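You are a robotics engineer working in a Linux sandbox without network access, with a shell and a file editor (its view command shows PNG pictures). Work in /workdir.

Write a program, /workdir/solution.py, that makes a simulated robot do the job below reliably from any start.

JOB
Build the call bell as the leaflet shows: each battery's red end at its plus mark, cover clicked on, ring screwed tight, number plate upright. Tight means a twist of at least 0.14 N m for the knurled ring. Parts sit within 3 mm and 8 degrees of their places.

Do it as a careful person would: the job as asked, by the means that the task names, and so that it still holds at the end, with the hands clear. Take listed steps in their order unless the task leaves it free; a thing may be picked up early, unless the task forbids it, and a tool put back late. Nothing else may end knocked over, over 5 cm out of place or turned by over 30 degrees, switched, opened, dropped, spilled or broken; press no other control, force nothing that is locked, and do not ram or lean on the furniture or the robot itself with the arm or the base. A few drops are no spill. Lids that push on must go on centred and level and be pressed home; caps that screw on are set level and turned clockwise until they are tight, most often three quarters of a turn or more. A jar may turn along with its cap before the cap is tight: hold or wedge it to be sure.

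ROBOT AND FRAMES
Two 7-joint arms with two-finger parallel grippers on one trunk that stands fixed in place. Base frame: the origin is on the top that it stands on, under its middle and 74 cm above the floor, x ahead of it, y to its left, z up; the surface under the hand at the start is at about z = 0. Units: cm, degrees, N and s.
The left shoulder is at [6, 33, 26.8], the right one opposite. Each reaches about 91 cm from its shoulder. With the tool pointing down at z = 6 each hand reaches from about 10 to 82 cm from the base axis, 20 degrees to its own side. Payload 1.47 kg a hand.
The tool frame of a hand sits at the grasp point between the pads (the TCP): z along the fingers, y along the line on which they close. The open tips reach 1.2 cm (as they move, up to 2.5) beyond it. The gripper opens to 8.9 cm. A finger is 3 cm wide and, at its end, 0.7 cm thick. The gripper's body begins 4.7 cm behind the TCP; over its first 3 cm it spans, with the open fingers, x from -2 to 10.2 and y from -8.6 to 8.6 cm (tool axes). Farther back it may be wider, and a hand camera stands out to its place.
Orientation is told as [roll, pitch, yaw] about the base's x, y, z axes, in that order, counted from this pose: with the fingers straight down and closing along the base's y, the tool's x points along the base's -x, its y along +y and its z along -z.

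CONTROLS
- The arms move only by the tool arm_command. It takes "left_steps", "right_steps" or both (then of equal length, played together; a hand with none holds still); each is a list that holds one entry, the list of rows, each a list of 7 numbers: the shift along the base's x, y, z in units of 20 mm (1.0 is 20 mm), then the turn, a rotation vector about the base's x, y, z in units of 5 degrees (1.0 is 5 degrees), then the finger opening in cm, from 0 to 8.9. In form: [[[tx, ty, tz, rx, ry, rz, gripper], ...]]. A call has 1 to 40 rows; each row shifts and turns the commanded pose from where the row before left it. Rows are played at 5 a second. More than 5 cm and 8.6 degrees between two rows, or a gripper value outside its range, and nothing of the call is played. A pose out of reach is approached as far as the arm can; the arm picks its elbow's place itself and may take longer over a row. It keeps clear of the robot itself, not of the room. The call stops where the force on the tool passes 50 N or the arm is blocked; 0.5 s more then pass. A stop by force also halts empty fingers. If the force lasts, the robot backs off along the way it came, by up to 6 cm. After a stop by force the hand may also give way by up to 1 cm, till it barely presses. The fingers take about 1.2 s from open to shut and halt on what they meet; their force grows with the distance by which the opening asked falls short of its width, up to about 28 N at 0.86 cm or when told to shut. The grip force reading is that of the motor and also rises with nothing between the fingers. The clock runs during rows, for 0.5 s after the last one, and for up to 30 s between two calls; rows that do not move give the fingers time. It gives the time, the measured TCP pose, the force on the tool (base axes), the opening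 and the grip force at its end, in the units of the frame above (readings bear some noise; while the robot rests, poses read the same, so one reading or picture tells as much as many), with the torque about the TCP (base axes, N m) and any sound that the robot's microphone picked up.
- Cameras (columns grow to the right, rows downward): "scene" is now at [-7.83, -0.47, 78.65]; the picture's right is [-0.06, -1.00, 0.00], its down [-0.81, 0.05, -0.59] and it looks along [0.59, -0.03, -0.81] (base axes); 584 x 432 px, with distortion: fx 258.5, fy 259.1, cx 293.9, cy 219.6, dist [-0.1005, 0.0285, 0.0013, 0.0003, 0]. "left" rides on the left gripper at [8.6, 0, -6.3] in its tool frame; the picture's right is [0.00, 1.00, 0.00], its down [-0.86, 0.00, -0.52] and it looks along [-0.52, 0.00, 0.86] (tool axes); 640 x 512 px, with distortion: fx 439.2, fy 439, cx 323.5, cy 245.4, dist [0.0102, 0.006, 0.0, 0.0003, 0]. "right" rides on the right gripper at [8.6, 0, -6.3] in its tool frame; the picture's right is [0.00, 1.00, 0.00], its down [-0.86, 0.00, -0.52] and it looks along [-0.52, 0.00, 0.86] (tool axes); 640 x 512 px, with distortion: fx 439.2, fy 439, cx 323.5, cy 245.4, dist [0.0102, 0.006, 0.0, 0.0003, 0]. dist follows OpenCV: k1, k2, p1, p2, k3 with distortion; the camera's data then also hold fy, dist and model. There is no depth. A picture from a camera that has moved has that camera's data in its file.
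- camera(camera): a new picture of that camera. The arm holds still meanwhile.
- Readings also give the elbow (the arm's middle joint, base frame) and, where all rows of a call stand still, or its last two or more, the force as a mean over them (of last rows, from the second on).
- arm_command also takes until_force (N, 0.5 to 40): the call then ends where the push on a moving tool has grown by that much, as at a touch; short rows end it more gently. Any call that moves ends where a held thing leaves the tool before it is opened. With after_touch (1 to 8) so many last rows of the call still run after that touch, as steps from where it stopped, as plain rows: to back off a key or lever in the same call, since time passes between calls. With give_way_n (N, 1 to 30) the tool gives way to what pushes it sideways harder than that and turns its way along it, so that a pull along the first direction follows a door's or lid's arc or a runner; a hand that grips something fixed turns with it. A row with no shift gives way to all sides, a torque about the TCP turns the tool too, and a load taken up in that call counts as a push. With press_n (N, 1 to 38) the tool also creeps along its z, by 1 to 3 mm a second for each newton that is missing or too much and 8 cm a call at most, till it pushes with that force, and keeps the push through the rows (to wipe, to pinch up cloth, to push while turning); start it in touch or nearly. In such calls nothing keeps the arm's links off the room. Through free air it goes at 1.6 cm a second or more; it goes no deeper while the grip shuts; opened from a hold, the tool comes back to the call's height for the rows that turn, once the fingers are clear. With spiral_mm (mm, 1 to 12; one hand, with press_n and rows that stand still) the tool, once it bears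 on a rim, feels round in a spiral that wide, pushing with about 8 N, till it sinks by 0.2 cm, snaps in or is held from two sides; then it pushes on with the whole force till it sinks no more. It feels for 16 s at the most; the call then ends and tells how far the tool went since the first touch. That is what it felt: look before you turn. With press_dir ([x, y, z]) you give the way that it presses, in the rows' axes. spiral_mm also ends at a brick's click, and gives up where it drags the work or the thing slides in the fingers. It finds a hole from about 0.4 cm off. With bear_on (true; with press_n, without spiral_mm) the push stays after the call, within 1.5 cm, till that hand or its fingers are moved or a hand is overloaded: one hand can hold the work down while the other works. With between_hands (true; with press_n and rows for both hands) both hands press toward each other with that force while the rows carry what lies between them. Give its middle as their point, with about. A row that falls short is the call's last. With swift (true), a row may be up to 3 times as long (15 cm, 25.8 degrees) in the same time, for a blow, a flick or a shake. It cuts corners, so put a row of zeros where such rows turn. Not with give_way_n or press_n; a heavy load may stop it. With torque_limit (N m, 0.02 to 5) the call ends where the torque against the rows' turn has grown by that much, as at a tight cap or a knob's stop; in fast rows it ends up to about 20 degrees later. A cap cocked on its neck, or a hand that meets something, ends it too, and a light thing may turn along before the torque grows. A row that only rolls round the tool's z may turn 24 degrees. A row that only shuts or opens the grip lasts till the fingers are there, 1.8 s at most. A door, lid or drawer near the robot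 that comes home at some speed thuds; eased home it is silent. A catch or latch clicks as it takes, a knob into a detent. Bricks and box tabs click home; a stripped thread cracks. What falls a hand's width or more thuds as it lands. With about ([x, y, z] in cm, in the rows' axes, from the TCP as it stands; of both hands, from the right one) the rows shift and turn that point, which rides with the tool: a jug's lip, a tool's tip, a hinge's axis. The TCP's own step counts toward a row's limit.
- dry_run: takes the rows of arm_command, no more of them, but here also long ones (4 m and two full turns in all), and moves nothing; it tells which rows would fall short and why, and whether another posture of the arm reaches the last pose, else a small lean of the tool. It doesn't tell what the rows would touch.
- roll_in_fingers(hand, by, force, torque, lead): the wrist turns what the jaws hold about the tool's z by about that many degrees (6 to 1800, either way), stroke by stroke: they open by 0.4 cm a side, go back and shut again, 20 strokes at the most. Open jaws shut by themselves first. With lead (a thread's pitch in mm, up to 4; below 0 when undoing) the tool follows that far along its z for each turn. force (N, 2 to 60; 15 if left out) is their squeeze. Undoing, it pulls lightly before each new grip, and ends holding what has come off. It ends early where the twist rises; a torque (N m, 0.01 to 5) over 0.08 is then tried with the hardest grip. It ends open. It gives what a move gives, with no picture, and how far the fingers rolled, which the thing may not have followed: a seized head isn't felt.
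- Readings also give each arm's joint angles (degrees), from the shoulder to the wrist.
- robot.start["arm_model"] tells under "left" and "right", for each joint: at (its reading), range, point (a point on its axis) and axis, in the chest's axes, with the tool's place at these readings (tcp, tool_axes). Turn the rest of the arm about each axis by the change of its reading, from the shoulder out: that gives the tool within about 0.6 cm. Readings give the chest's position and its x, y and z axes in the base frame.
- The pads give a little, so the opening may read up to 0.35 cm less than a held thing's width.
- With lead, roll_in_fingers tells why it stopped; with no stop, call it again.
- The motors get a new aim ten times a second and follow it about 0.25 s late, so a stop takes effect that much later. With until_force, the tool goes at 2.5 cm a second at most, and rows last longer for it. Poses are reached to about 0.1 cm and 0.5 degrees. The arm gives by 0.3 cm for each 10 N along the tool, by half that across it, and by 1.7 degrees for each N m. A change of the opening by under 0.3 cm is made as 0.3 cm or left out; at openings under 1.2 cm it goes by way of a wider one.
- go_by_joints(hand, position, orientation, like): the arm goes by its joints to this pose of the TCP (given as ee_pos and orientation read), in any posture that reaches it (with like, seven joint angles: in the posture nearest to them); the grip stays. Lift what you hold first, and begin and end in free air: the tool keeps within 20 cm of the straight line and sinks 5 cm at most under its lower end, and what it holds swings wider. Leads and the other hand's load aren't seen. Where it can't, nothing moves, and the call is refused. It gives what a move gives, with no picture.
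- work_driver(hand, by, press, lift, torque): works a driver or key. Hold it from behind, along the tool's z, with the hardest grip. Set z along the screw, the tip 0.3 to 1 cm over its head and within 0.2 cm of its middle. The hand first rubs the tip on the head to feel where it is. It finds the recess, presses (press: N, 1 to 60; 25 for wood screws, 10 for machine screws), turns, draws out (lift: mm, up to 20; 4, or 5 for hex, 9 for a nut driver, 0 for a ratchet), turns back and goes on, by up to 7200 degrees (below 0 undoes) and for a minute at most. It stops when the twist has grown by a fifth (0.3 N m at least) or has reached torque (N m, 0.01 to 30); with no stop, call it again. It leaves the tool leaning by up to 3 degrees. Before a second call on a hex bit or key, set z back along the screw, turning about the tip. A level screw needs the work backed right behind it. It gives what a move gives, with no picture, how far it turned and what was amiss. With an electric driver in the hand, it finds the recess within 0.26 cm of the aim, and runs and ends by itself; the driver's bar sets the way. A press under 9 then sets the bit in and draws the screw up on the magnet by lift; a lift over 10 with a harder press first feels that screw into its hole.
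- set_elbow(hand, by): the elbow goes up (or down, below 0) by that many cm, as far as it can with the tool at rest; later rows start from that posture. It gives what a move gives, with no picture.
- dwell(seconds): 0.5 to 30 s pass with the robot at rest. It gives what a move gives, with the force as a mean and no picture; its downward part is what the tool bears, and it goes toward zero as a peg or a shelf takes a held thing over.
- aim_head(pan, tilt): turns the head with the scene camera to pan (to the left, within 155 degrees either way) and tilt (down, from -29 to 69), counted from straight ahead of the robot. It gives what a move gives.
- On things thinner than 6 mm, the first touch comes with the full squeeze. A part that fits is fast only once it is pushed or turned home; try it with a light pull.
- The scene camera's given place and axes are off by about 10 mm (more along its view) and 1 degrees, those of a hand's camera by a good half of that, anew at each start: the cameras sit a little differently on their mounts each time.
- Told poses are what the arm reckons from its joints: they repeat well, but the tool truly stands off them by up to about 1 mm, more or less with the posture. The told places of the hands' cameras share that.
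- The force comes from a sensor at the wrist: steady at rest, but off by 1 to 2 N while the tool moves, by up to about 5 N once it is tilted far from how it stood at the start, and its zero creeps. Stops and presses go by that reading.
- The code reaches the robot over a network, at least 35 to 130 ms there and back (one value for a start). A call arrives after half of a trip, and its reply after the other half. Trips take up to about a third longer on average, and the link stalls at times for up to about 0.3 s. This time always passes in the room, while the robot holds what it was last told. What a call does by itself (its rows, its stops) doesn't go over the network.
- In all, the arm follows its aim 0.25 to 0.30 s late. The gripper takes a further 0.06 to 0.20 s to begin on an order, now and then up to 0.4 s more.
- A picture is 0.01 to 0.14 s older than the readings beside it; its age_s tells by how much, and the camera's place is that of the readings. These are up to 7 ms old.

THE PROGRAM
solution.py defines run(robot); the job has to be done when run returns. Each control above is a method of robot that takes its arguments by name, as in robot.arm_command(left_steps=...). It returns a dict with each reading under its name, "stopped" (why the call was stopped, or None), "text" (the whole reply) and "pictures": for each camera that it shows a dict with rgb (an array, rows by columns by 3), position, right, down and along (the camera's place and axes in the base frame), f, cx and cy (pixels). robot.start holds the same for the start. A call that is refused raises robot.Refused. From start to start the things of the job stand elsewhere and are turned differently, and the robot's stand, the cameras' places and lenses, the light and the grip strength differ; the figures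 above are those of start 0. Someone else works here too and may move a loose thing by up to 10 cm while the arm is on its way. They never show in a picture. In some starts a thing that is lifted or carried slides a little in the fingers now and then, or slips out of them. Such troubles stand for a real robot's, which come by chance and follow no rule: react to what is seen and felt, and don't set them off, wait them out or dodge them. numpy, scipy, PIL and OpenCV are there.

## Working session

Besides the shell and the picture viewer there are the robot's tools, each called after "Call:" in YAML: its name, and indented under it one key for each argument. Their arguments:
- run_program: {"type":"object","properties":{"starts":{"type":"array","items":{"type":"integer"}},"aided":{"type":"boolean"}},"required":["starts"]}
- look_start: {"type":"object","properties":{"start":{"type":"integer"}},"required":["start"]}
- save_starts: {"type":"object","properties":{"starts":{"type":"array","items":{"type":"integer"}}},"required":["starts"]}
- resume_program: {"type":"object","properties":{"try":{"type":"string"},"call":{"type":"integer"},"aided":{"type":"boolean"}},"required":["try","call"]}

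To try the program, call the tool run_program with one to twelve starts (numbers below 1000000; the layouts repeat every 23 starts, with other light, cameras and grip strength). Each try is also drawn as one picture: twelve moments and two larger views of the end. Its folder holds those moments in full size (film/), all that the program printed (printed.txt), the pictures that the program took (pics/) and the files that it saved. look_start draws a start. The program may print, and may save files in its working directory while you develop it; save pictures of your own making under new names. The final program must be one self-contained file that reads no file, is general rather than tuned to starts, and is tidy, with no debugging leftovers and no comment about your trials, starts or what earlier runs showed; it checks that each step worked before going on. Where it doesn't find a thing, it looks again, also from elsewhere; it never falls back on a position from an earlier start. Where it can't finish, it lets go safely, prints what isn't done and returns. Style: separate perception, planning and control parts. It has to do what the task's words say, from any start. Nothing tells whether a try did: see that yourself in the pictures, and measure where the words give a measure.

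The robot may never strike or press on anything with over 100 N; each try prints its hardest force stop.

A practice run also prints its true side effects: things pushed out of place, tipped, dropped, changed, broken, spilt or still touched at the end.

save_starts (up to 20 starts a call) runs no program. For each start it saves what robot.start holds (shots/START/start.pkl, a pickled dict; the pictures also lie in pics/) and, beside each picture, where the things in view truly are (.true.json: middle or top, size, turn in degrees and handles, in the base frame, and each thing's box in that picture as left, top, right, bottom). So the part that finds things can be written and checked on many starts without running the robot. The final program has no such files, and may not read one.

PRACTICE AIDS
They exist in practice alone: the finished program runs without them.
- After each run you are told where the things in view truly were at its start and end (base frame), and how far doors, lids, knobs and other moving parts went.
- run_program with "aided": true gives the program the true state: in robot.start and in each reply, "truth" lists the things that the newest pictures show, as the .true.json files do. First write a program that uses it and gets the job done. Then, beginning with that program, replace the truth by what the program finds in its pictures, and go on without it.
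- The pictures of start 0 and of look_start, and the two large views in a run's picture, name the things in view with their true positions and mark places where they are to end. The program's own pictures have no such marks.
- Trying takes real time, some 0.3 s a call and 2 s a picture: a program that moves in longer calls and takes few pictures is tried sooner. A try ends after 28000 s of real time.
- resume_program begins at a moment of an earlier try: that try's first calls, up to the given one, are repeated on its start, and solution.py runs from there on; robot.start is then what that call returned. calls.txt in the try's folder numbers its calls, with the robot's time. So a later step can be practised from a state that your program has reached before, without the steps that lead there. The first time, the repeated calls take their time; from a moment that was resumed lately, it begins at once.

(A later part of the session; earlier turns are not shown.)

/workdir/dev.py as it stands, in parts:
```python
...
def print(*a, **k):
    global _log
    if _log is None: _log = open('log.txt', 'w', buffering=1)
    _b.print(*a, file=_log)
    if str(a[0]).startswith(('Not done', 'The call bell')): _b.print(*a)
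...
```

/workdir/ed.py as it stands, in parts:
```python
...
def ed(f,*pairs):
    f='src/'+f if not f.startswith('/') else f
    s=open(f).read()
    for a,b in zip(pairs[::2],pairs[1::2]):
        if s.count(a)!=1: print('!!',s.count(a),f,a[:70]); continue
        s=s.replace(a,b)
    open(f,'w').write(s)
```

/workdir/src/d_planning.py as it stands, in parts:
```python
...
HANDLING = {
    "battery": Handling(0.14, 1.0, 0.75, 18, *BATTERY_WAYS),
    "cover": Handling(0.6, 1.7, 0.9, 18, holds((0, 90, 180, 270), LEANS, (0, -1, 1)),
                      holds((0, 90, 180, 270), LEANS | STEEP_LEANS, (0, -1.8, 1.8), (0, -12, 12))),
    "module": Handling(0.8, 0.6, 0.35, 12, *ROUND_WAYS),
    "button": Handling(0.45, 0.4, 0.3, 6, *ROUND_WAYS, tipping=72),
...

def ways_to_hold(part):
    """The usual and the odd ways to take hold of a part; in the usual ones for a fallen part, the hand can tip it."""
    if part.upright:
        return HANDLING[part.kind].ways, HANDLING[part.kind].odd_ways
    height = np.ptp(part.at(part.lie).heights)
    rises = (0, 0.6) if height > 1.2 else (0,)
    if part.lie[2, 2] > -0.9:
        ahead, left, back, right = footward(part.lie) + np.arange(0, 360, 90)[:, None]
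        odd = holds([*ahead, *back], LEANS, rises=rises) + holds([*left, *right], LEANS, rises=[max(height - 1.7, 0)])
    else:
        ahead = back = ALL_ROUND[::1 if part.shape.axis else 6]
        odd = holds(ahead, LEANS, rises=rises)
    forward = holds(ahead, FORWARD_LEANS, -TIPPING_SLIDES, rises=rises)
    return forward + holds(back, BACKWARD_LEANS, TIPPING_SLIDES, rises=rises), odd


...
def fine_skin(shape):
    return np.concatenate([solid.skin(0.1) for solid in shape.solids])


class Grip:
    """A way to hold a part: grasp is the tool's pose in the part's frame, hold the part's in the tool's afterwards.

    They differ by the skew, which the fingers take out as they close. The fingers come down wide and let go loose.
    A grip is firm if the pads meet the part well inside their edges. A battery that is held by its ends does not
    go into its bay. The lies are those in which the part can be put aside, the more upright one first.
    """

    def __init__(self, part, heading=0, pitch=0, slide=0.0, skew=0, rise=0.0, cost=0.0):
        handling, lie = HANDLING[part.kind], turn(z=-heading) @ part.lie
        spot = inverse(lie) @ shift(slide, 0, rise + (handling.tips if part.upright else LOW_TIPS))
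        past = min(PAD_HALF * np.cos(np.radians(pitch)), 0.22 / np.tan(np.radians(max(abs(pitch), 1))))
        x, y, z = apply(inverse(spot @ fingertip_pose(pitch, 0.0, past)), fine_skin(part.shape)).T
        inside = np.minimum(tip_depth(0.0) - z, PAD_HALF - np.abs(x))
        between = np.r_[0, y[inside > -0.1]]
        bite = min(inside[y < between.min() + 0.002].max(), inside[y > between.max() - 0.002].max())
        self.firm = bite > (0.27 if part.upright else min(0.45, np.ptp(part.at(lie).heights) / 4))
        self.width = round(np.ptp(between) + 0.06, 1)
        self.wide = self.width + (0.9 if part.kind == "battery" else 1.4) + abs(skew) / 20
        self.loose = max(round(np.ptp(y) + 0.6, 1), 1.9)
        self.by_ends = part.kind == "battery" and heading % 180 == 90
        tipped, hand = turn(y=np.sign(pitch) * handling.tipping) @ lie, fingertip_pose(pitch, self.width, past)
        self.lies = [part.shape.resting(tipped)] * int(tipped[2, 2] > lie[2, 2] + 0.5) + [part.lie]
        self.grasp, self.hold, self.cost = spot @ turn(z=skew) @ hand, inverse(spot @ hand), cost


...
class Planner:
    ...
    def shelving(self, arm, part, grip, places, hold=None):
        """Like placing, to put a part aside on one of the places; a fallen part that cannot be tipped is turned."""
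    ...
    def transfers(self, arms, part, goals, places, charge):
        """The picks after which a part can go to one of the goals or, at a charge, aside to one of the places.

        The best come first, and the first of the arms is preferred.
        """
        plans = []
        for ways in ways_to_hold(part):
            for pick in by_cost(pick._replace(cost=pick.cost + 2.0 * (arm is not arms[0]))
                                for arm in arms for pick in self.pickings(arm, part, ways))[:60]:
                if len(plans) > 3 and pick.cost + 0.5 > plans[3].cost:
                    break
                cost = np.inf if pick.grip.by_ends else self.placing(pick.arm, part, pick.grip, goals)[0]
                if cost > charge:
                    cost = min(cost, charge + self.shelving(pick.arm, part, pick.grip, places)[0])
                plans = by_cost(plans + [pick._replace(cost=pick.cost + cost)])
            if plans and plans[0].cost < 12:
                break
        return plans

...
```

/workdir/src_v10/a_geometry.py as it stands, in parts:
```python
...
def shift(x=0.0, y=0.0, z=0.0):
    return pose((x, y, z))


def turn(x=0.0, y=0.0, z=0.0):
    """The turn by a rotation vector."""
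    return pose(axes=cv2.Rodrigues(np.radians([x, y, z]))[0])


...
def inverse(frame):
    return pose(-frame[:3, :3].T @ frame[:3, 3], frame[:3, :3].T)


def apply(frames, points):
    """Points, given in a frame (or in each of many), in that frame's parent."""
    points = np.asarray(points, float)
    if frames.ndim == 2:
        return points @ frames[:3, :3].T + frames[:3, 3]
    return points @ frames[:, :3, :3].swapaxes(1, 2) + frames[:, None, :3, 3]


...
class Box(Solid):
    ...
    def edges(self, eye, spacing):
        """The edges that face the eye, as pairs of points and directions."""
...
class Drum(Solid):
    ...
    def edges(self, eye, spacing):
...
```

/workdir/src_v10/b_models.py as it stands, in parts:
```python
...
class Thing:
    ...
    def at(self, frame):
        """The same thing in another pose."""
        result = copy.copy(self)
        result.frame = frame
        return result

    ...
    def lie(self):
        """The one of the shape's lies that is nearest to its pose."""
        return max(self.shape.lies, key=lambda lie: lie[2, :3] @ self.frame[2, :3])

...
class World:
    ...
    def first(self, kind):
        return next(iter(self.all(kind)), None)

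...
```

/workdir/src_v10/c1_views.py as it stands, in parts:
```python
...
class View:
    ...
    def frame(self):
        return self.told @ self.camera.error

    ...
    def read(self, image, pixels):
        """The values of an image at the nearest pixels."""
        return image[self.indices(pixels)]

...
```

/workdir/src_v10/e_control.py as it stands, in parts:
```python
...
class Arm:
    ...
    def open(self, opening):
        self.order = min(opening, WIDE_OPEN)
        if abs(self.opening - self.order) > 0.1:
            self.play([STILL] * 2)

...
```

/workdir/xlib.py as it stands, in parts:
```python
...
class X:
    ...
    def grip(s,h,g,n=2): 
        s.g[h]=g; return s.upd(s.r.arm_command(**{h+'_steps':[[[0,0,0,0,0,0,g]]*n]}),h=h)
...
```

```bash
cd /workdir && sed -n 1,215p src/b_models.py
```

```text
# ======================================================================================
# Models: the things of the kit, the gripper and the arms
# ======================================================================================

OVER = turn(y=180)
BOX_FALLS = [OVER, turn(x=90), turn(x=-90), turn(y=90), turn(y=-90)]


class Falls:
    """What a part is like when it has fallen: the turns that lead to its other lies, and its paint in those.

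    pattern gives points on one face that show edges, by which that face is told from its like.
    """

    def __init__(self, turns=(), pattern=(), paint=None):
        self.turns, self.pattern, self.paint = turns, np.reshape(pattern, (-1, 3)), paint


class Shape:
    """What a kind of thing is made of, in its own frame.

    solids show their edges, marks are outlines on them, studs only stand in the way;
    paint gives points that look like each colour from above and from the sides;
    a soft shape shows only its silhouette; mistakes are the turns by which a first guess may be off;
    a round shape has an axis, 0 for x or 2 for z.
    """

    def __init__(self, solids, paint, marks=(), studs=(), soft=False, mistakes=(0,), axis=None, falls=Falls()):
        self.solids, self.marks, self.studs = list(solids), list(marks), list(studs)
        self.paint = {colour: np.array(points, float) for colour, points in paint.items()}
        self.soft, self.mistakes, self.axis, self.falls = soft, mistakes, axis, falls
        self.corners = np.concatenate([piece.corners() for piece in self.solids or self.marks])
        self.middle = (self.corners.min(0) + self.corners.max(0)) / 2
        self.top = self.corners[:, 2].max()
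        self.reach = np.linalg.norm(self.corners - self.middle, axis=1).max()
        self.skin = np.concatenate([piece.skin(1.2) for piece in self.solids or self.marks])
        self.lies = [np.eye(4)] + [self.resting(fall) for fall in falls.turns]

    def resting(self, frame):
        """That pose, shifted so that the shape rests on the level zero with its middle above the origin."""
        return shift(*-apply(frame, self.middle)[:2], -apply(frame, self.corners)[:, 2].min()) @ frame


def around(centre, half):
    return centre - half, centre + half


def rings(*circles):
    return np.concatenate([radius * circle(12) + height * UP for radius, height in circles])


def spread_over(half_x, half_y, heights, count=5):
    return grid(np.linspace(-half_x, half_x, count), np.linspace(-half_y, half_y, count), heights)


HOLDER, COLLAR, SLOT = (3.7, -1.2), (-3.7, -1.2), (0.0, 3.9)
FLOOR = 1.4
BAYS = (HOLDER[0] - 1.35, HOLDER[0] + 1.35)


def posts(bays, y, zs):
    """The eight posts that keep two batteries from rolling."""
    return [Box(around(bay + dx, 0.15), around(y + dy, 0.3), zs)
            for bay, dx, dy in grid(bays, (-0.9, 0.9), (-1.8, 1.8))]


def foot_shape(fitted=()):
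    """The foot with the parts that have been fitted to it, given as pairs of a shape and its seat."""
    base = Box(around(0, 7.46), around(0, 4.97), (0.22, 1.3))
    holder = Box(around(HOLDER[0], 2.46), around(HOLDER[1], 2.86), (FLOOR, 1.66))
    slot = Box(around(SLOT[0], 3.25), around(SLOT[1], 0.6), (FLOOR, 2.35))
    mouth = Mark(grid(around(SLOT[0], 2.96), around(SLOT[1], 0.3), [2.35])[[0, 1, 3, 2, 0]])
    solids, studs = [base, holder, slot, Drum(2.36, (FLOOR, 1.96), COLLAR, 2.02)], posts(BAYS, HOLDER[1], (1.7, 2.4))
    studs += [Box(around(bay, 0.45), around(HOLDER[1] + end, 0.1), (1.7, 2.7))
              for bay, end in grid(BAYS, (-2.62, 2.62))]
    top = spread_over(6.7, 4.2, [1.3], 7)
    top = top[(holder.distance(top) > 1.0) & (np.linalg.norm(top[:, :2] - COLLAR, axis=1) > 3.0 * bool(fitted))]
    paint = {"dark": top} if fitted else {"dark": top, "white": spread_over(1.9, 0.8, [1.7], 4) + (*HOLDER, 0)}
    for shape, seat in fitted:
        (solids if "grey" in shape.paint else studs).extend(solid.moved(seat) for solid in shape.solids)
        if "grey" in shape.paint:
            paint["grey"] = apply(seat, shape.paint["grey"])
    return Shape(solids, paint, [mouth], studs, mistakes=(0, 60, 120, 180, 240, 300) if fitted else (0,))


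def battery_shape():
    """A battery that lies along x, with its red end ahead."""
    axle = shift(z=0.7) @ turn(y=90)
    paint = {"dark": apply(axle, rings((0.35, -2), (0.35, -1), (0.35, 0.1))),
             "red": apply(axle, rings((0.35, 1.4), (0.35, 2)))}
    return Shape([Drum(0.68, zs).moved(axle) for zs in ((-2.44, 0.83), (0.83, 2.44))], paint, axis=0)


def leaflet_shape():
    """A sheet that faces -y and leans back on its stand."""
    sheet = Box(around(0, 21), around(0, 0.05), (0, 30.4)).moved(shift(y=-9.65) @ turn(x=-30))
    props = Box(around(0, 21), around(0, 0.05), (0, 26.5)).moved(shift(y=9.65) @ turn(x=9))
    face = grid(np.linspace(-19.5, 19.5, 9), [0], np.linspace(-14, 14, 7))
    return Shape([sheet, Box(around(0, 21), around(0, 9.65), (0, 0.1))], {"print": apply(sheet.frame, face)},
                 studs=[props], mistakes=(0, -25, 25, 180))


def fingers_shape():
    """The wide open fingers in the tool frame, with the outline that they show to the hand camera."""
    lines = np.array([[(-1.603, 4.523, -1.48), (-1.611, 4.523, 0.52)], [(-0.903, 4.523, 1.216), (0.997, 4.523, 1.224)],
                      [(1.397, 4.72, 1.214), (1.397, 5.08, 1.214)], [(1.514, 5.216, 0.632), (1.517, 5.216, -0.168)]])
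    return Shape([], {"dark": grid((-1.1, 0, 1.1), (-4.55, 4.55), (-1, 0, 0.9))},
                 [Mark(line * (1, side, 1)) for line in lines for side in (-1, 1)])


def cover_shape():
    rim = Mark(grid(around(0, 2.57), around(0, 2.97), [0])[[0, 1, 3, 2, 0]]).skin(0.4)
    falls = Falls(BOX_FALLS, rim, {"drab": spread_over(2.4, 2.8, [0.4, 1.8], 4)})
    return Shape([Box(around(0, 2.78), around(0, 3.18), (0, 2.15))], {"grey": spread_over(2.4, 2.8, [2.15])},
                 mistakes=range(0, 180, 30), falls=falls)


def plate_shape():
    heading = grid(np.linspace(-1.8, 1.8, 10), (-0.24, 0.24), (4.7, 5.2))
    margins = np.r_[grid((-2.4, 2.4), [0], (1.5, 2.5, 3.5)), spread_over(2.4, 0, [0.4])[::5]]
    writing = np.r_[heading[::3], grid([0], [0], (2, 3, 4))]
    return Shape([Box(around(0, 2.88), around(0, 0.24), (0, 5.98))],
                 {"cream": spread_over(2.5, 0, [1.6, 3.5, 5.5, 5.9])},
                 falls=Falls(BOX_FALLS, heading, {"blank": margins, "ink": writing}))


SHAPES = {
    "fingers": fingers_shape(),
    "foot": foot_shape(),
    "battery": battery_shape(),
    "cover": cover_shape(),
    "module": Shape([Drum(1.95, (0.08, 1.6)), Drum(0.29, (1.6, 2.0))],
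                    {"green": rings((1.65, 0.35), (1.65, 1.3), (1, 1))}, axis=2,
                    falls=Falls([OVER, turn(y=-90)], rings((0.9, 1.6), (1.2, 1.6), (1.5, 1.6)))),
    "button": Shape([Drum(1.96, (0.03, 0.18)), Drum(1.56, (0.18, 1.44))],
                    {"red": rings((1.7, 0.1), (1.3, 1.2), (1, 0.5))}, soft=True, axis=2,
                    falls=Falls([OVER, turn(y=-106)], rings((0.15, 1.44), (0.3, 1.44), (0.45, 1.44)))),
    "ring": Shape([Drum(2.8, (0.03, 2.18), bore=1.65)],
                  {"brass": rings((2.5, 0.4), (2.5, 1.9), (2.05, 2.15))}, axis=2,
                  falls=Falls([OVER, turn(y=-90)], 2.45 * circle(36))),
    "plate": plate_shape(),
    "battery board": Shape([Box(around(0, 6.96), around(0, 9.47), (0, 0.96))], {"wood": spread_over(6.2, 8.7, [1], 7)},
                           studs=posts((-2.5, 2.5), -5, (1, 1.7)), mistakes=(0, 45, 90, 135)),
    "parts board": Shape([Box(around(0, 8.46), around(0, 9.46), (0, 0.96)),
                          Box(around(0, 3.23), around(7.5, 0.58), (1, 1.97))],
                         {"wood": spread_over(7.7, 8.7, [1], 7)}, mistakes=range(0, 360, 45)),
    "leaflet": leaflet_shape(),
}
PARTS = ("battery", "cover", "module", "button", "ring", "plate")
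STAND = shift(0, 7.5, 1.0)


class Thing:
    """A thing on the table, as far as the robot knows it.

    While it is held, the imprint stands for its outline. A part that is astray may lie in any way;
    its leads are the places where it has seemed to be since it was last in hand.
    """

    def __init__(self, kind, frame=np.eye(4)):
        self.kind, self.shape, self.frame = kind, SHAPES[kind], frame
        self.score, self.imprint, self.astray, self.leads = 0.0, None, False, []

    def at(self, frame):
        """The same thing in another pose."""
        result = copy.copy(self)
        result.frame = frame
        return result

    @property
    def middle(self):
        return apply(self.frame, self.shape.middle)

    @property
    def lie(self):
        """The one of the shape's lies that is nearest to its pose."""
        return max(self.shape.lies, key=lambda lie: lie[2, :3] @ self.frame[2, :3])

    @property
    def upright(self):
        return self.lie is self.shape.lies[0]

    @property
    def up(self):
        """The way that leads off the face on which it lies."""
        return self.frame[:3, :3] @ self.lie[2, :3]

    @property
    def heights(self):
        return apply(self.frame, self.shape.corners)[:, 2]

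    def distance(self, points):
        local = apply(inverse(self.frame), points)
        return np.min([solid.distance(local) for solid in self.shape.solids + self.shape.studs], axis=0)

    def may_hide(self, eye, points):
        rays, to_middle = unit(points - eye), self.middle - eye
        return (np.linalg.norm(np.cross(rays, to_middle), axis=1) < self.shape.reach + 1).any()

    def hides(self, eye, points, swell):
        back = inverse(self.frame)
        eye, points = apply(back, eye), apply(back, points)
        return np.any([solid.hides(eye, points, swell) for solid in self.shape.solids + self.shape.studs], axis=0)


class World:
    """All that has been found on the table; up to the height unseen, there may be more."""

    def __init__(self):
        self.things = []
        self.cloth = None
        self.unseen = 28.0
        self.edges = np.zeros((1, 3))

    def set_top(self, points):
```

```bash
cd /workdir && cat > p1.py <<'EOF'
from ed import ed
ed('d_planning.py',
'''def ways_to_hold(part):
    """The usual and the odd ways to take hold of a part; in the usual ones for a fallen part, the hand can tip it."""
    if part.upright:
        return HANDLING[part.kind].ways, HANDLING[part.kind].odd_ways
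    height''',
'''def ways_to_hold(part):
    """The usual ways to take hold of a part, the odd ones, and those for a part that lies close to another thing."""
    usual, odd = (HANDLING[part.kind].ways, HANDLING[part.kind].odd_ways) if part.upright else ways_when_fallen(part)
    cramped = [(heading, lean, slide, skew, rise + higher, cost + 2 * higher + abs(side), side)
               for heading, lean, slide, skew, rise, cost in usual + odd if not skew
               for higher, side in ((0, -1), (0, 1), (0.75, 0))]
    return usual, odd, cramped


def ways_when_fallen(part):
    """The ways to take hold of a fallen part: those in which the hand can tip it, and the others."""
    height''',
'''    They differ by the skew, which the fingers take out as they close. The fingers come down wide and let go loose.
    A grip is firm if the pads meet the part well inside their edges. A battery that is held by its ends does not
    go into its bay. The lies are those in which the part can be put aside, the more upright one first.
    """

    def __init__(self, part, heading=0, pitch=0, slide=0.0, skew=0, rise=0.0, cost=0.0):''',
'''    They differ by a skew or a shift to one side, which the fingers take out as they close. The fingers come down wide
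    and let go loose. A grip is firm if the pads meet the part well inside their edges. A battery that is held by its
    ends does not go into its bay. The lies are those in which the part can be put aside, the more upright one first.
    """

    def __init__(self, part, heading=0, pitch=0, slide=0.0, skew=0, rise=0.0, cost=0.0, side=0):''',
'''        self.grasp, self.hold, self.cost = spot @ turn(z=skew) @ hand, inverse(spot @ hand), cost''',
'''        self.grasp = spot @ turn(z=skew) @ shift(y=side * ((self.wide - self.width) / 2 - 0.18)) @ hand
        self.hold, self.cost = inverse(spot @ hand), cost''',
'''        bite = min(inside[y < between.min() + 0.002].max(), inside[y > between.max() - 0.002].max())''',
'''        bite = min(inside[met].max(initial=0) for met in (y < between.min() + 0.002, y > between.max() - 0.002))''',
'''        for ways in ways_to_hold(part):
            for pick''','''        for ways, good_enough in zip(ways_to_hold(part), (12, np.inf, np.inf)):
            for pick''',
'''plans[0].cost < 12:''','''plans[0].cost < good_enough:''')
EOF
python p1.py && cat > e75.py <<'EOF'
__name__='x'
exec(open('e74.py').read())
t=time.time(); pl=P.transfers(arms,p,goals,places,6); print(time.time()-t)
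for x in pl[:6]: print(x.arm.hand,round(x.cost,1),x.grip.cost,x.grip.width,(p.frame@x.grip.grasp)[:3,3],(p.frame@x.grip.grasp)[:3,2],p.at(P.shelving(x.arm,p,x.grip,places)[1]).lie[2,:3])
f0=p.frame.copy()
for dy in (-0.5,-1.1):
  for yaw in (0,30,60,90,120,150,180,270):
    m=p.at(f0).middle; p.frame=shift(*m)@turn(z=yaw)@shift(*-m)@f0
    sk=apply(inverse(foot.frame)@p.frame,fine_skin(p.shape)); gap=sk[:,1].min()-4.97
    p.frame=foot.frame@shift(y=1.19+dy-gap)@inverse(foot.frame)@p.frame
    t=time.time(); pl=P.transfers(arms,p,goals,places,6)
    print(dy,yaw,[(x.arm.hand[0],round(x.cost,1),x.grip.cost,x.grip.width) for x in pl[:2]],'%.0fs'%(time.time()-t))
EOF
python e75.py 2>&1 | tail -24
```

```text
 [ 0.    0.    0.    1.  ]]
6.222138404846191
left 24.5 3.2 4.0 [24.16 30.38  3.54] [-0.39 -0.22 -0.89] [ 0.96  0.   -0.28]
left 24.7 3.2 4.0 [24.37 30.5   3.56] [-0.49 -0.28 -0.83] [ 0.96  0.   -0.28]
left 25.0 2.0 4.0 [24.16 30.38  2.94] [-0.39 -0.22 -0.89] [ 0.96  0.   -0.28]
left 25.7 4.1 4.0 [24.55 30.6   3.54] [-0.39 -0.22 -0.89] [ 0.96  0.   -0.28]
left 27.1 4.8 4.0 [24.08 30.34  3.52] [-0.35 -0.2  -0.91] [ 0.96  0.   -0.28]
left 27.6 3.6 4.0 [24.08 30.34  2.92] [-0.35 -0.2  -0.91] [ 0.96  0.   -0.28]
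-0.5 0 [] 1s
-0.5 30 [] 1s
-0.5 60 [('l', np.float64(11.3), np.float64(0.0), np.float64(4.0))] 0s
-0.5 90 [('l', np.float64(12.0), np.float64(0.0), np.float64(4.0)), ('l', np.float64(17.5), 5.5, np.float64(4.0))] 8s
-0.5 120 [('l', np.float64(24.8), 2.8, np.float64(4.0)), ('r', np.float64(27.4), 4.0, np.float64(4.0))] 1s
-0.5 150 [] 1s
-0.5 180 [] 1s
-0.5 270 [('l', np.float64(20.2), np.float64(2.2), np.float64(4.0)), ('l', np.float64(21.8), np.float64(3.0999999999999996), np.float64(4.0))] 10s
-1.1 0 [] 1s
-1.1 30 [] 1s
-1.1 60 [] 1s
-1.1 90 [('l', np.float64(11.3), np.float64(0.0), np.float64(4.0))] 0s
-1.1 120 [] 1s
-1.1 150 [] 1s
-1.1 180 [] 1s
-1.1 270 [('l', np.float64(21.7), np.float64(2.2), np.float64(4.0)), ('l', np.float64(23.2), 3.8, np.float64(4.0))] 5s
```

```bash
cd /workdir && cat > p1.py <<'EOF'
from ed import ed
ed('d_planning.py',
'''    and let go loose. A grip is firm if the pads meet the part well inside their edges. A battery that is held by its
    ends does not go into its bay. The lies are those in which the part can be put aside, the more upright one first.
''','''    and let go loose. A grip is firm if the pads meet the part well inside their edges, or a round part on its faces.
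    A battery that is held by its ends does not go into its bay. The lies are those in which the part can be put aside,
    the more upright one first.
''',
'''        self.firm = bite > (0.27''','''        by_faces = part.shape.axis == 2 and abs(lie[1, 2]) > 0.9
        self.firm = by_faces or bite > (0.27''')
EOF
python p1.py; python e75.py 2>&1 | tail -23 | sed 's/np.float64//g'; cat dev_drop2.py
```

```text
7.5981128215789795
left 24.8 4.218982902901519 1.6 [24.29 29.86  4.71] [ 0.  0. -1.] [ 0.96  0.   -0.28]
left 26.2 4.218982902901519 1.6 [24.29 29.86  4.71] [ 0.  0. -1.] [ 0.96  0.   -0.28]
left 26.4 4.9189829029015195 1.6 [24.27 29.89  4.98] [ 0.1  -0.18 -0.98] [ 0.96  0.   -0.28]
left 26.4 4.9189829029015195 1.6 [24.31 29.82  4.98] [-0.1   0.18 -0.98] [ 0.96  0.   -0.28]
left 26.7 5.4189829029015195 1.6 [24.31 29.82  4.98] [-0.1   0.18 -0.98] [ 0.96  0.   -0.28]
left 27.2 5.818982902901519 1.5 [24.34 29.78  5.12] [-0.2   0.35 -0.91] [ 0.96  0.   -0.28]
-0.5 0 [('l', (24.8), (4.218982902901519), (1.6)), ('l', (26.2), (4.218982902901519), (1.6))] 7s
-0.5 30 [('l', (24.9), (4.218982902901519), (1.6)), ('l', (26.1), (6.818982902901519), (1.5))] 5s
-0.5 60 [('l', (11.3), (0.0), (4.0))] 0s
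-0.5 90 [('l', (12.0), (0.0), (4.0)), ('l', (17.5), 5.5, (4.0))] 12s
-0.5 120 [('l', (24.8), 2.8, (4.0)), ('l', (25.0), (5.4189829029015195), (1.6))] 7s
-0.5 150 [('l', (24.2), (4.218982902901519), (1.6)), ('l', (24.8), (5.4189829029015195), (1.6))] 7s
-0.5 180 [('l', (23.9), (4.218982902901519), (1.6)), ('l', (24.7), (4.9189829029015195), (1.6))] 6s
-0.5 270 [('l', (20.2), (2.2), (4.0)), ('l', (21.8), (3.0999999999999996), (4.0))] 12s
-1.1 0 [('l', (24.8), (4.218982902901519), (1.6)), ('l', (26.2), (4.218982902901519), (1.6))] 7s
-1.1 30 [('l', (25.2), (4.218982902901519), (1.6)), ('l', (26.1), (6.818982902901519), (1.5))] 5s
-1.1 60 [('l', (27.0), (4.9189829029015195), (1.6)), ('l', (30.9), (6.818982902901519), (1.5))] 3s
-1.1 90 [('l', (11.3), (0.0), (4.0))] 0s
-1.1 120 [('l', (26.4), (5.4189829029015195), (1.6)), ('l', (27.3), (4.9189829029015195), (1.6))] 3s
-1.1 150 [('l', (24.8), (5.4189829029015195), (1.6)), ('l', (25.1), (4.9189829029015195), (1.6))] 6s
-1.1 180 [('l', (23.9), (4.218982902901519), (1.6)), ('l', (24.7), (5.818982902901519), (1.5))] 7s
-1.1 270 [('l', (21.7), (2.2), (4.0)), ('l', (23.2), 3.8, (4.0))] 5s


# ---- test scenario: overturn the parts first, then build (not part of the final program) ----
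_ways, _ginit, _shelving, _placing = ways_to_hold, Grip.__init__, Planner.shelving, Planner.placing
_REV = [False]
def ways_to_hold(part):
    if _REV[0] and part.upright:
        headings = range(0, 360, 180 if part.kind == 'plate' else 90) if part.shape.axis is None else ALL_ROUND
        return holds(headings, FORWARD_LEANS | BACKWARD_LEANS, (0, -0.45, -0.8)), holds(headings, LEANS)
    return _ways(part)
def _init(self, part, heading=0, *a):
    _ginit(self, part, heading, *a)
    if _REV[0]:
        lie = turn(z=-heading) @ part.lie; t = 90 if part.upright else HANDLING[part.kind].tipping
        self.lies = [part.shape.resting(f) for f in [turn(y=w * t) @ lie for w in (-1, 1)] if f[2, 2] < lie[2, 2] - 0.5] + [part.lie]
Grip.__init__ = _init
def _shelve(self, arm, part, grip, places, hold=None):
    c, g, j = _shelving(self, arm, part, grip, places, hold)
    if _REV[0] and c < np.inf and g[2, 2] > 0.9: c += 8
    return c, g, j
Planner.shelving = _shelve
_righting = Planner.righting
Planner.righting = lambda self, part, frames: np.zeros(len(frames)) if _REV[0] else _righting(self, part, frames)
def _overturn(b, kind, sign):
    part = b.world.first(kind); goals = b.goals; b.goals = lambda part: [shift(z=-50)]
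    for k in range(4):
        try:
            b.scout.locate(part, [])
            print('SCEN', kind, k, [t for t in _P[0].truth or [] if _NAMES.get(t['name']) == kind])
            if k: b.scout.look_at(b.mover.active, part.middle, [45])
            if part.frame[2, 2] < -0.8 or kind == 'plate' and part.frame[2, 2] < 0.5 and sign > 0 or k == 3: break
            arm = b.pick(part)
            if True:
                b.set_aside(arm); continue
            c, goal, joints = b.planner.placing(arm, part, arm.grip, [p @ turn(x=sign * 20) for p in b.planner.free_places(part, b.foot)], arm.hold)
            b.mover.travel(arm, [joints]); arm.feel(shift(z=-0.5) @ goal @ inverse(arm.hold), 2); arm.unload(); arm.open(5); arm.rise(7)
            part.frame = goal @ turn(x=-sign * 20) @ shift(z=0.24) @ turn(x=sign * 90)
        except Trouble as t:
            print('SCEN trouble', kind, t)
            if b.mover.active.load is not None: b.set_down(b.mover.active)
            if isinstance(t, Lost): break
    part.astray = True; b.goals = goals; b.restaged.clear()
_survey = Scout.survey
_B = []
_binit = Builder.__init__
def _bi(self, robot): _binit(self, robot); _B.append(self)
Builder.__init__ = _bi
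def _sv(self):
    r = _survey(self); b = _B[0]; _REV[0] = True
    sign = 1 if int(abs(self.foot.frame[0, 3]) * 10) % 3 else -1
    for kind in ('plate', 'module', 'button'): _overturn(b, kind, sign)
    _REV[0] = False; print('SCEN end')
    return r
Scout.survey = _sv
```

```bash
cd /workdir && cat build.sh final.sh && cat src/*.py dev.py dev_drop2.py > solution.py && python -c "import ast;ast.parse(open('solution.py').read())" && awk 'length>120 && !/# DEV/' src/*.py; du -sh runs; df -h . | tail -1
```

```text
#!/bin/sh
cat src/*.py dev.py > solution.py && python -m py_compile solution.py && python -m pyflakes solution.py 2>/dev/null | head
#!/bin/sh
python - <<'PY'
import glob
parts=[''.join(l for l in open(f) if not l.rstrip().endswith('# DEV')).strip('\n') for f in sorted(glob.glob('src/*.py'))]
open('solution.py','w').write('\n\n\n'.join(parts)+'\n')
PY
python -m py_compile solution.py && wc -l solution.py
13G	runs
/dev/vda        252G   14G   68G  17% /
```

Call:
run_program:
  starts: [202,177]
  aided: true

```text
start 202: the program ran to its end; ended at 1466 s after 733 calls; force stops 1, the hardest at 50 N; side effects: none; picture: runs/042_start202/film.png
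truly, at the start (base frame, cm): call bell foot middle [28.4, 22.6, 1.4], turned 36.0 degrees; bell battery middle [13.0, 21.6, 0.7], turned 97.0 degrees; bell battery middle [4.7, 9.3, 1.7], turned 171.0 degrees; radio module middle [40.2, 28.8, 2.1], turned -44.0 degrees; bell button middle [55.8, 31.0, 1.8], turned -67.0 degrees; table number plate middle [49.1, 28.3, 4.0], turned -143.0 degrees; battery cover middle [18.6, 0.5, 2.1], turned 60.0 degrees; knurled ring middle [48.5, 38.5, 2.1], turned -110.0 degrees; call bell leaflet middle [48.3, 1.7, 13.3], turned -140.0 degrees; bell parts board middle [44.6, 34.3, 1.0], turned -143.0 degrees
truly, at the end (base frame, cm): call bell foot middle [28.2, 22.5, 1.4], turned 34.0 degrees; bell button middle [25.9, 19.5, 3.8], turned -27.0 degrees; table number plate middle [26.0, 25.7, 4.4], turned -146.0 degrees; battery cover middle [31.9, 23.6, 2.5], turned -146.0 degrees; knurled ring middle [25.8, 19.4, 2.6], turned -124.0 degrees
The call bell is built.

start 177: the program ran to its end; ended at 1189 s after 632 calls; force stops 0; side effects: none; picture: runs/042_start177/film.png
truly, at the start (base frame, cm): call bell foot middle [46.9, 10.0, 1.4], turned -24.0 degrees; bell battery middle [27.5, 19.8, 1.7], turned -76.0 degrees; bell battery middle [19.2, 20.5, 0.7], turned -75.0 degrees; radio module middle [72.5, 21.1, 2.1], turned -20.0 degrees; bell button middle [75.5, 14.2, 1.4], turned 73.0 degrees; table number plate middle [66.6, 7.5, 4.0], turned -177.0 degrees; battery cover middle [20.9, 5.4, 2.1], turned 1.0 degrees; knurled ring middle [63.8, 13.0, 2.1], turned 103.0 degrees; call bell leaflet middle [46.2, -12.4, 13.3], turned 180.0 degrees; battery board middle [23.1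, 10.7, 0.9], turned -168.0 degrees; bell parts board middle [66.1, 15.0, 1.0], turned -177.0 degrees
truly, at the end (base frame, cm): call bell foot middle [46.9, 10.0, 1.4], turned -24.0 degrees; bell button middle [43.2, 10.4, 3.8], turned -36.0 degrees; table number plate middle [48.5, 13.5, 4.4], turned -24.0 degrees; battery cover middle [49.8, 7.3, 2.5], turned -24.0 degrees; knurled ring middle [43.1, 10.4, 2.6], turned 134.0 degrees
The call bell is built.
```

```bash
cd /workdir && grep -n -i -B14 -A8 "force" runs/042_start202/printed.txt | cut -c1-210 | head -90; grep -n "^button\|^module\|^plate\|^ring\|^cover\|^battery" runs/042_start202/printed.txt | cut -c1-160
```

```text
(no output)
```

```bash
cd /workdir && cat dev.py | head -70; ls runs/042_start202 | grep -v "^v[0-9]" | head -30; grep -n -i "stop" runs/042_start202/calls.txt | cut -c1-200 | head; head -c 600 runs/042_start202/calls.txt
```

```text
# ---- development wrapper (not part of the final program) ----
import pickle as _pickle, time as _time
np.set_printoptions(precision=2, suppress=True, linewidth=200)
import builtins as _b
_log = None; _P = []
def print(*a, **k):
    global _log
    if _log is None: _log = open('log.txt', 'w', buffering=1)
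    _b.print(*a, file=_log)
    if str(a[0]).startswith(('Not done', 'The call bell')): _b.print(*a)
class _Proxy:
    def __init__(s, robot):
        s._r = robot; s.start = robot.start; s.Refused = robot.Refused; s.last = robot.start; s.n = 0; s.calls = 0; s.tag = ''; s.cpu = _time.process_time()
    def __getattr__(s, name):
        def call(**k):
            s.calls += 1
            cpu = _time.process_time() - s.cpu
            try:
                o = getattr(s._r, name)(**k)
            except s.Refused as e:
                print('   #%d %s REFUSED %s' % (s.calls, name, str(e)[:200]), np.array(k.get('position', [0])), np.array(k.get('like', [0]))); raise
            if 'left_ee_pos' in o: s.last = o
            if name == 'camera':
                s.truth = o.get('truth'); s.n += 1; c = k['camera']; p = dict(o['pictures'][c])
                cv2.imwrite('v%03d.png' % s.n, p.pop('rgb')[:, :, ::-1])
                _pickle.dump(dict(camera=c, picture=p, truth=o.get('truth'), tag=s.tag, last={a: b for a, b in s.last.items() if a not in ('pictures', 'truth', 'arm_model')}), open('v%03d.pkl' % s.n, 'wb'))
                print('   #%d picture %d %s cpu %.1f' % (s.calls, s.n, c, cpu))
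            elif name in ('arm_command', 'go_by_joints'):
                h = k.get('hand') or ('left' if 'left_steps' in k else 'right')
                extra = [l[:230].replace('the force on the tool changed by as much as was asked; the commanded pose now lies on the row\'s line, as far along as the tool go','TOUCH') for l in o['text'].split('\n') if not l.startswith(('left_', 'right_', 'clock', 'chest', 'head')) and 'joints allow' not in l and not l.startswith('stops so far')]
                opts = {a: b for a, b in k.items() if a not in ('left_steps', 'right_steps', 'hand', 'position', 'orientation', 'like')}
                print('   #%d t%.0f cpu%.1f %s %s' % (s.calls, o['clock'], cpu, name[:2], h[0]), o[h + '_ee_pos'], o[h + '_orientation'], 'F', o[h + '_ft_force'], 'Mz', o[h + '_moment'][2], 'w', o[h + '_grip_width'],
                      *(['q', np.round(o[h + '_joint angles']).astype(int).tolist(), 'dq', int(np.abs(np.array(o[h + '_joint angles']) - k['like']).max())] if 'like' in k else []), opts or '', extra or '')
            s.cpu = _time.process_time()
            return o
        return call
_run = run
def run(robot):
    _pickle.dump({a: b for a, b in robot.start.items() if a != 'pictures'}, open('start.pkl', 'wb'))
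    try:
        _P.append(_Proxy(robot)); _run(_P[0])
    except Exception:
        import traceback; print(traceback.format_exc()); raise
_transfers = Planner.transfers
def _dump(self, arms, part, goals, *asides):
    link = arms[0].link; w = self.world
    _pickle.dump(dict(things=[(t.kind, t.frame) for t in w.things], part=w.things.index(part), cloth=None if w.cloth is None else w.cloth.data, goals=goals,
                      rests=[a.rest for a in self.arms], last={a: b for a, b in link.readings.items() if a not in ('pictures', 'truth', 'arm_model')}), open('state%03d.pkl' % link.robot.calls, 'wb'))
    return _transfers(self, arms, part, goals, *asides)
Planner.transfers = _dump
_fit_load, _imprint = fit_load, take_imprint
_loads = []
def _note(tag, part, view, before):
    _loads.append(dict(tag=tag, kind=part.kind, n=_P[0].n, before=before, after=part.frame, error=view.camera.error, imprint=part.imprint)); _pickle.dump(_loads, open('loads.pkl', 'wb'))
def fit_load(part, view):
    before = part.frame; r = _fit_load(part, view); _note('fit', part, view, before); _truth(part); return r
def take_imprint(part, view, *a):
    before = part.frame; _imprint(part, view, *a); _note('imprint', part, view, before); _truth(part)
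_NAMES = {'bell battery': 'battery', 'battery cover': 'cover', 'radio module': 'module', 'bell button': 'button', 'knurled ring': 'ring', 'table number plate': 'plate'}
def _truth(part):
    c = [np.array(t['centre']) - part.middle for t in _P[0].truth or [] if _NAMES.get(t['name']) == part.kind]
    if c: print('      true-est', min(c, key=np.linalg.norm))
calls.txt
film
film.png
loads.pkl
log.txt
pics
printed.txt
solution.py
start.pkl
state023.pkl
state056.pkl
state097.pkl
state118.pkl
state148.pkl
state175.pkl
state205.pkl
state231.pkl
state290.pkl
state343.pkl
state388.pkl
state410.pkl
state439.pkl
state473.pkl
state498.pkl
state540.pkl
state570.pkl
state699.pkl
1 1.2 s arm_command
2 2.7 s arm_command
3 5.7 s go_by_joints
4 8.1 s go_by_joints
5 11.8 s go_by_joints
6 13.1 s aim_head
7 13.2 s camera
8 15.8 s go_by_joints
9 15.9 s camera
10 18.8 s go_by_joints
11 18.9 s camera
12 21.1 s go_by_joints
13 21.2 s camera
14 23.1 s go_by_joints
15 23.2 s camera
16 37.1 s go_by_joints
17 37.2 s camera
18 39.3 s go_by_joints
19 39.4 s camera
20 42.4 s go_by_joints
21 42.5 s camera
22 45.0 s go_by_joints
23 45.1 s camera
24 61.9 s arm_command
25 65.7 s go_by_joints
26 66.6 s go_by_joints
27 66.7 s camera
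28 68.9 s arm_command
29 69.9 s arm_command
30 72.8 s arm_c
```

```bash
cd /workdir && grep -n "^button\|^module\|^plate\|^ring\|^cover\|^battery\|^plans\|SCEN end" runs/042_start202/log.txt | sed 's/np.float64//g' | cut -c1-160; grep -n -i "passed\|50 N\|backed" runs/042_start202/log.txt | cut -c1-400
```

```text
30:plans [('left', (22.9), 0.0), ('left', (23.4), 1.0), ('left', (23.6), 0.9), ('left', (23.8), 0.0)]
76:plans [('left', (9.3), 0.0), ('left', (9.4), 0.0), ('left', (9.5), 0.0), ('left', (9.5), 0.0)]
124:plans [('left', (30.0), 1.2), ('left', (31.8), 1.9), ('left', (32.0), 0.0), ('left', (32.4), 2.4)]
153:plans [('left', (23.6), 0.0), ('left', (24.7), 0.0), ('left', (25.0), 0.0), ('left', (25.9), 0.0)]
194:plans [('left', (9.6), 0.0), ('left', (10.0), 0.0), ('left', (10.1), 0.0), ('left', (16.6), 1.0)]
229:plans [('left', (35.6), (4.218982902901519)), ('left', (35.6), (4.218982902901519)), ('left', (36.2), (4.9189829029015195)), ('left', (36.4), (4.91898290290
266:plans [('left', (31.2), 1.2), ('left', (31.3), 1.9), ('right', (32.7), 1.2), ('left', (32.7), 2.4)]
294:SCEN end
306:plans [('left', (8.8), 2.0), ('left', (14.9), 3.0), ('left', (15.3), 6.4), ('left', (18.1), 3.7)]
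391:plans [('left', (8.1), 1.0), ('left', (8.5), 1.0), ('left', (9.0), 2.0), ('left', (9.2), 0.8)]
470:plans [('left', (1.8), 0.0), ('left', (2.1), 0.7), ('left', (2.1), 0.0), ('left', (2.2), 1.2)]
538:plans [('left', (20.8), 1.2), ('left', (21.9), 2.4), ('left', (22.4), 1.9), ('left', (22.6), 0.0)]
568:plans [('right', (30.2), (1.6)), ('right', (30.3), (2.5999999999999996)), ('right', (30.8), (1.6)), ('right', (33.3), (3.8))]
598:module: the module slipped out of the fingers
607:plans [('right', (2.5), 1.2), ('right', (2.6), 1.2), ('right', (2.6), 1.2), ('right', (2.6), 1.2)]
660:plans [('right', (21.4), 1.9), ('right', (21.7), 2.8), ('left', (22.2), 1.2), ('right', (22.4), 2.4)]
693:plans [('left', (12.6), (2.6)), ('right', (24.6), (0.0)), ('right', (28.6), (2.6)), ('right', (30.1), 5.5)]
736:button: the left hand met something on its way
750:plans [('left', (1.5), 0.7), ('left', (1.5), 0.7), ('left', (1.5), 0.7), ('left', (1.5), 0.7)]
800:plans [('left', (1.8), 1.2), ('left', (1.8), 1.2), ('left', (1.8), 1.2), ('left', (1.9), 1.2)]
981:plans [('left', (6.2), (2.1)), ('left', (6.2), (1.2)), ('left', (6.4), (0.0)), ('left', (6.4), (1.2))]
833:   #592 t1135 cpu0.0 ar l [26.12, 19.58, 5.0] [-0.4, -12.1, -173.5] F [2.0, 1.3, -2.4] Mz -0.04 w 5.41 {'press_n': 9, 'press_dir': [0.0, 0.0, -1.0], 'spiral_mm': 2.5} ['the left tool went since the first touch: [0.02, 0.14, -0.07]', 'stopped in row 8 (left hand): the force on the tool passed its limit at 50 N (the readings are from after the stop); the commanded pose is now the measured one']
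```

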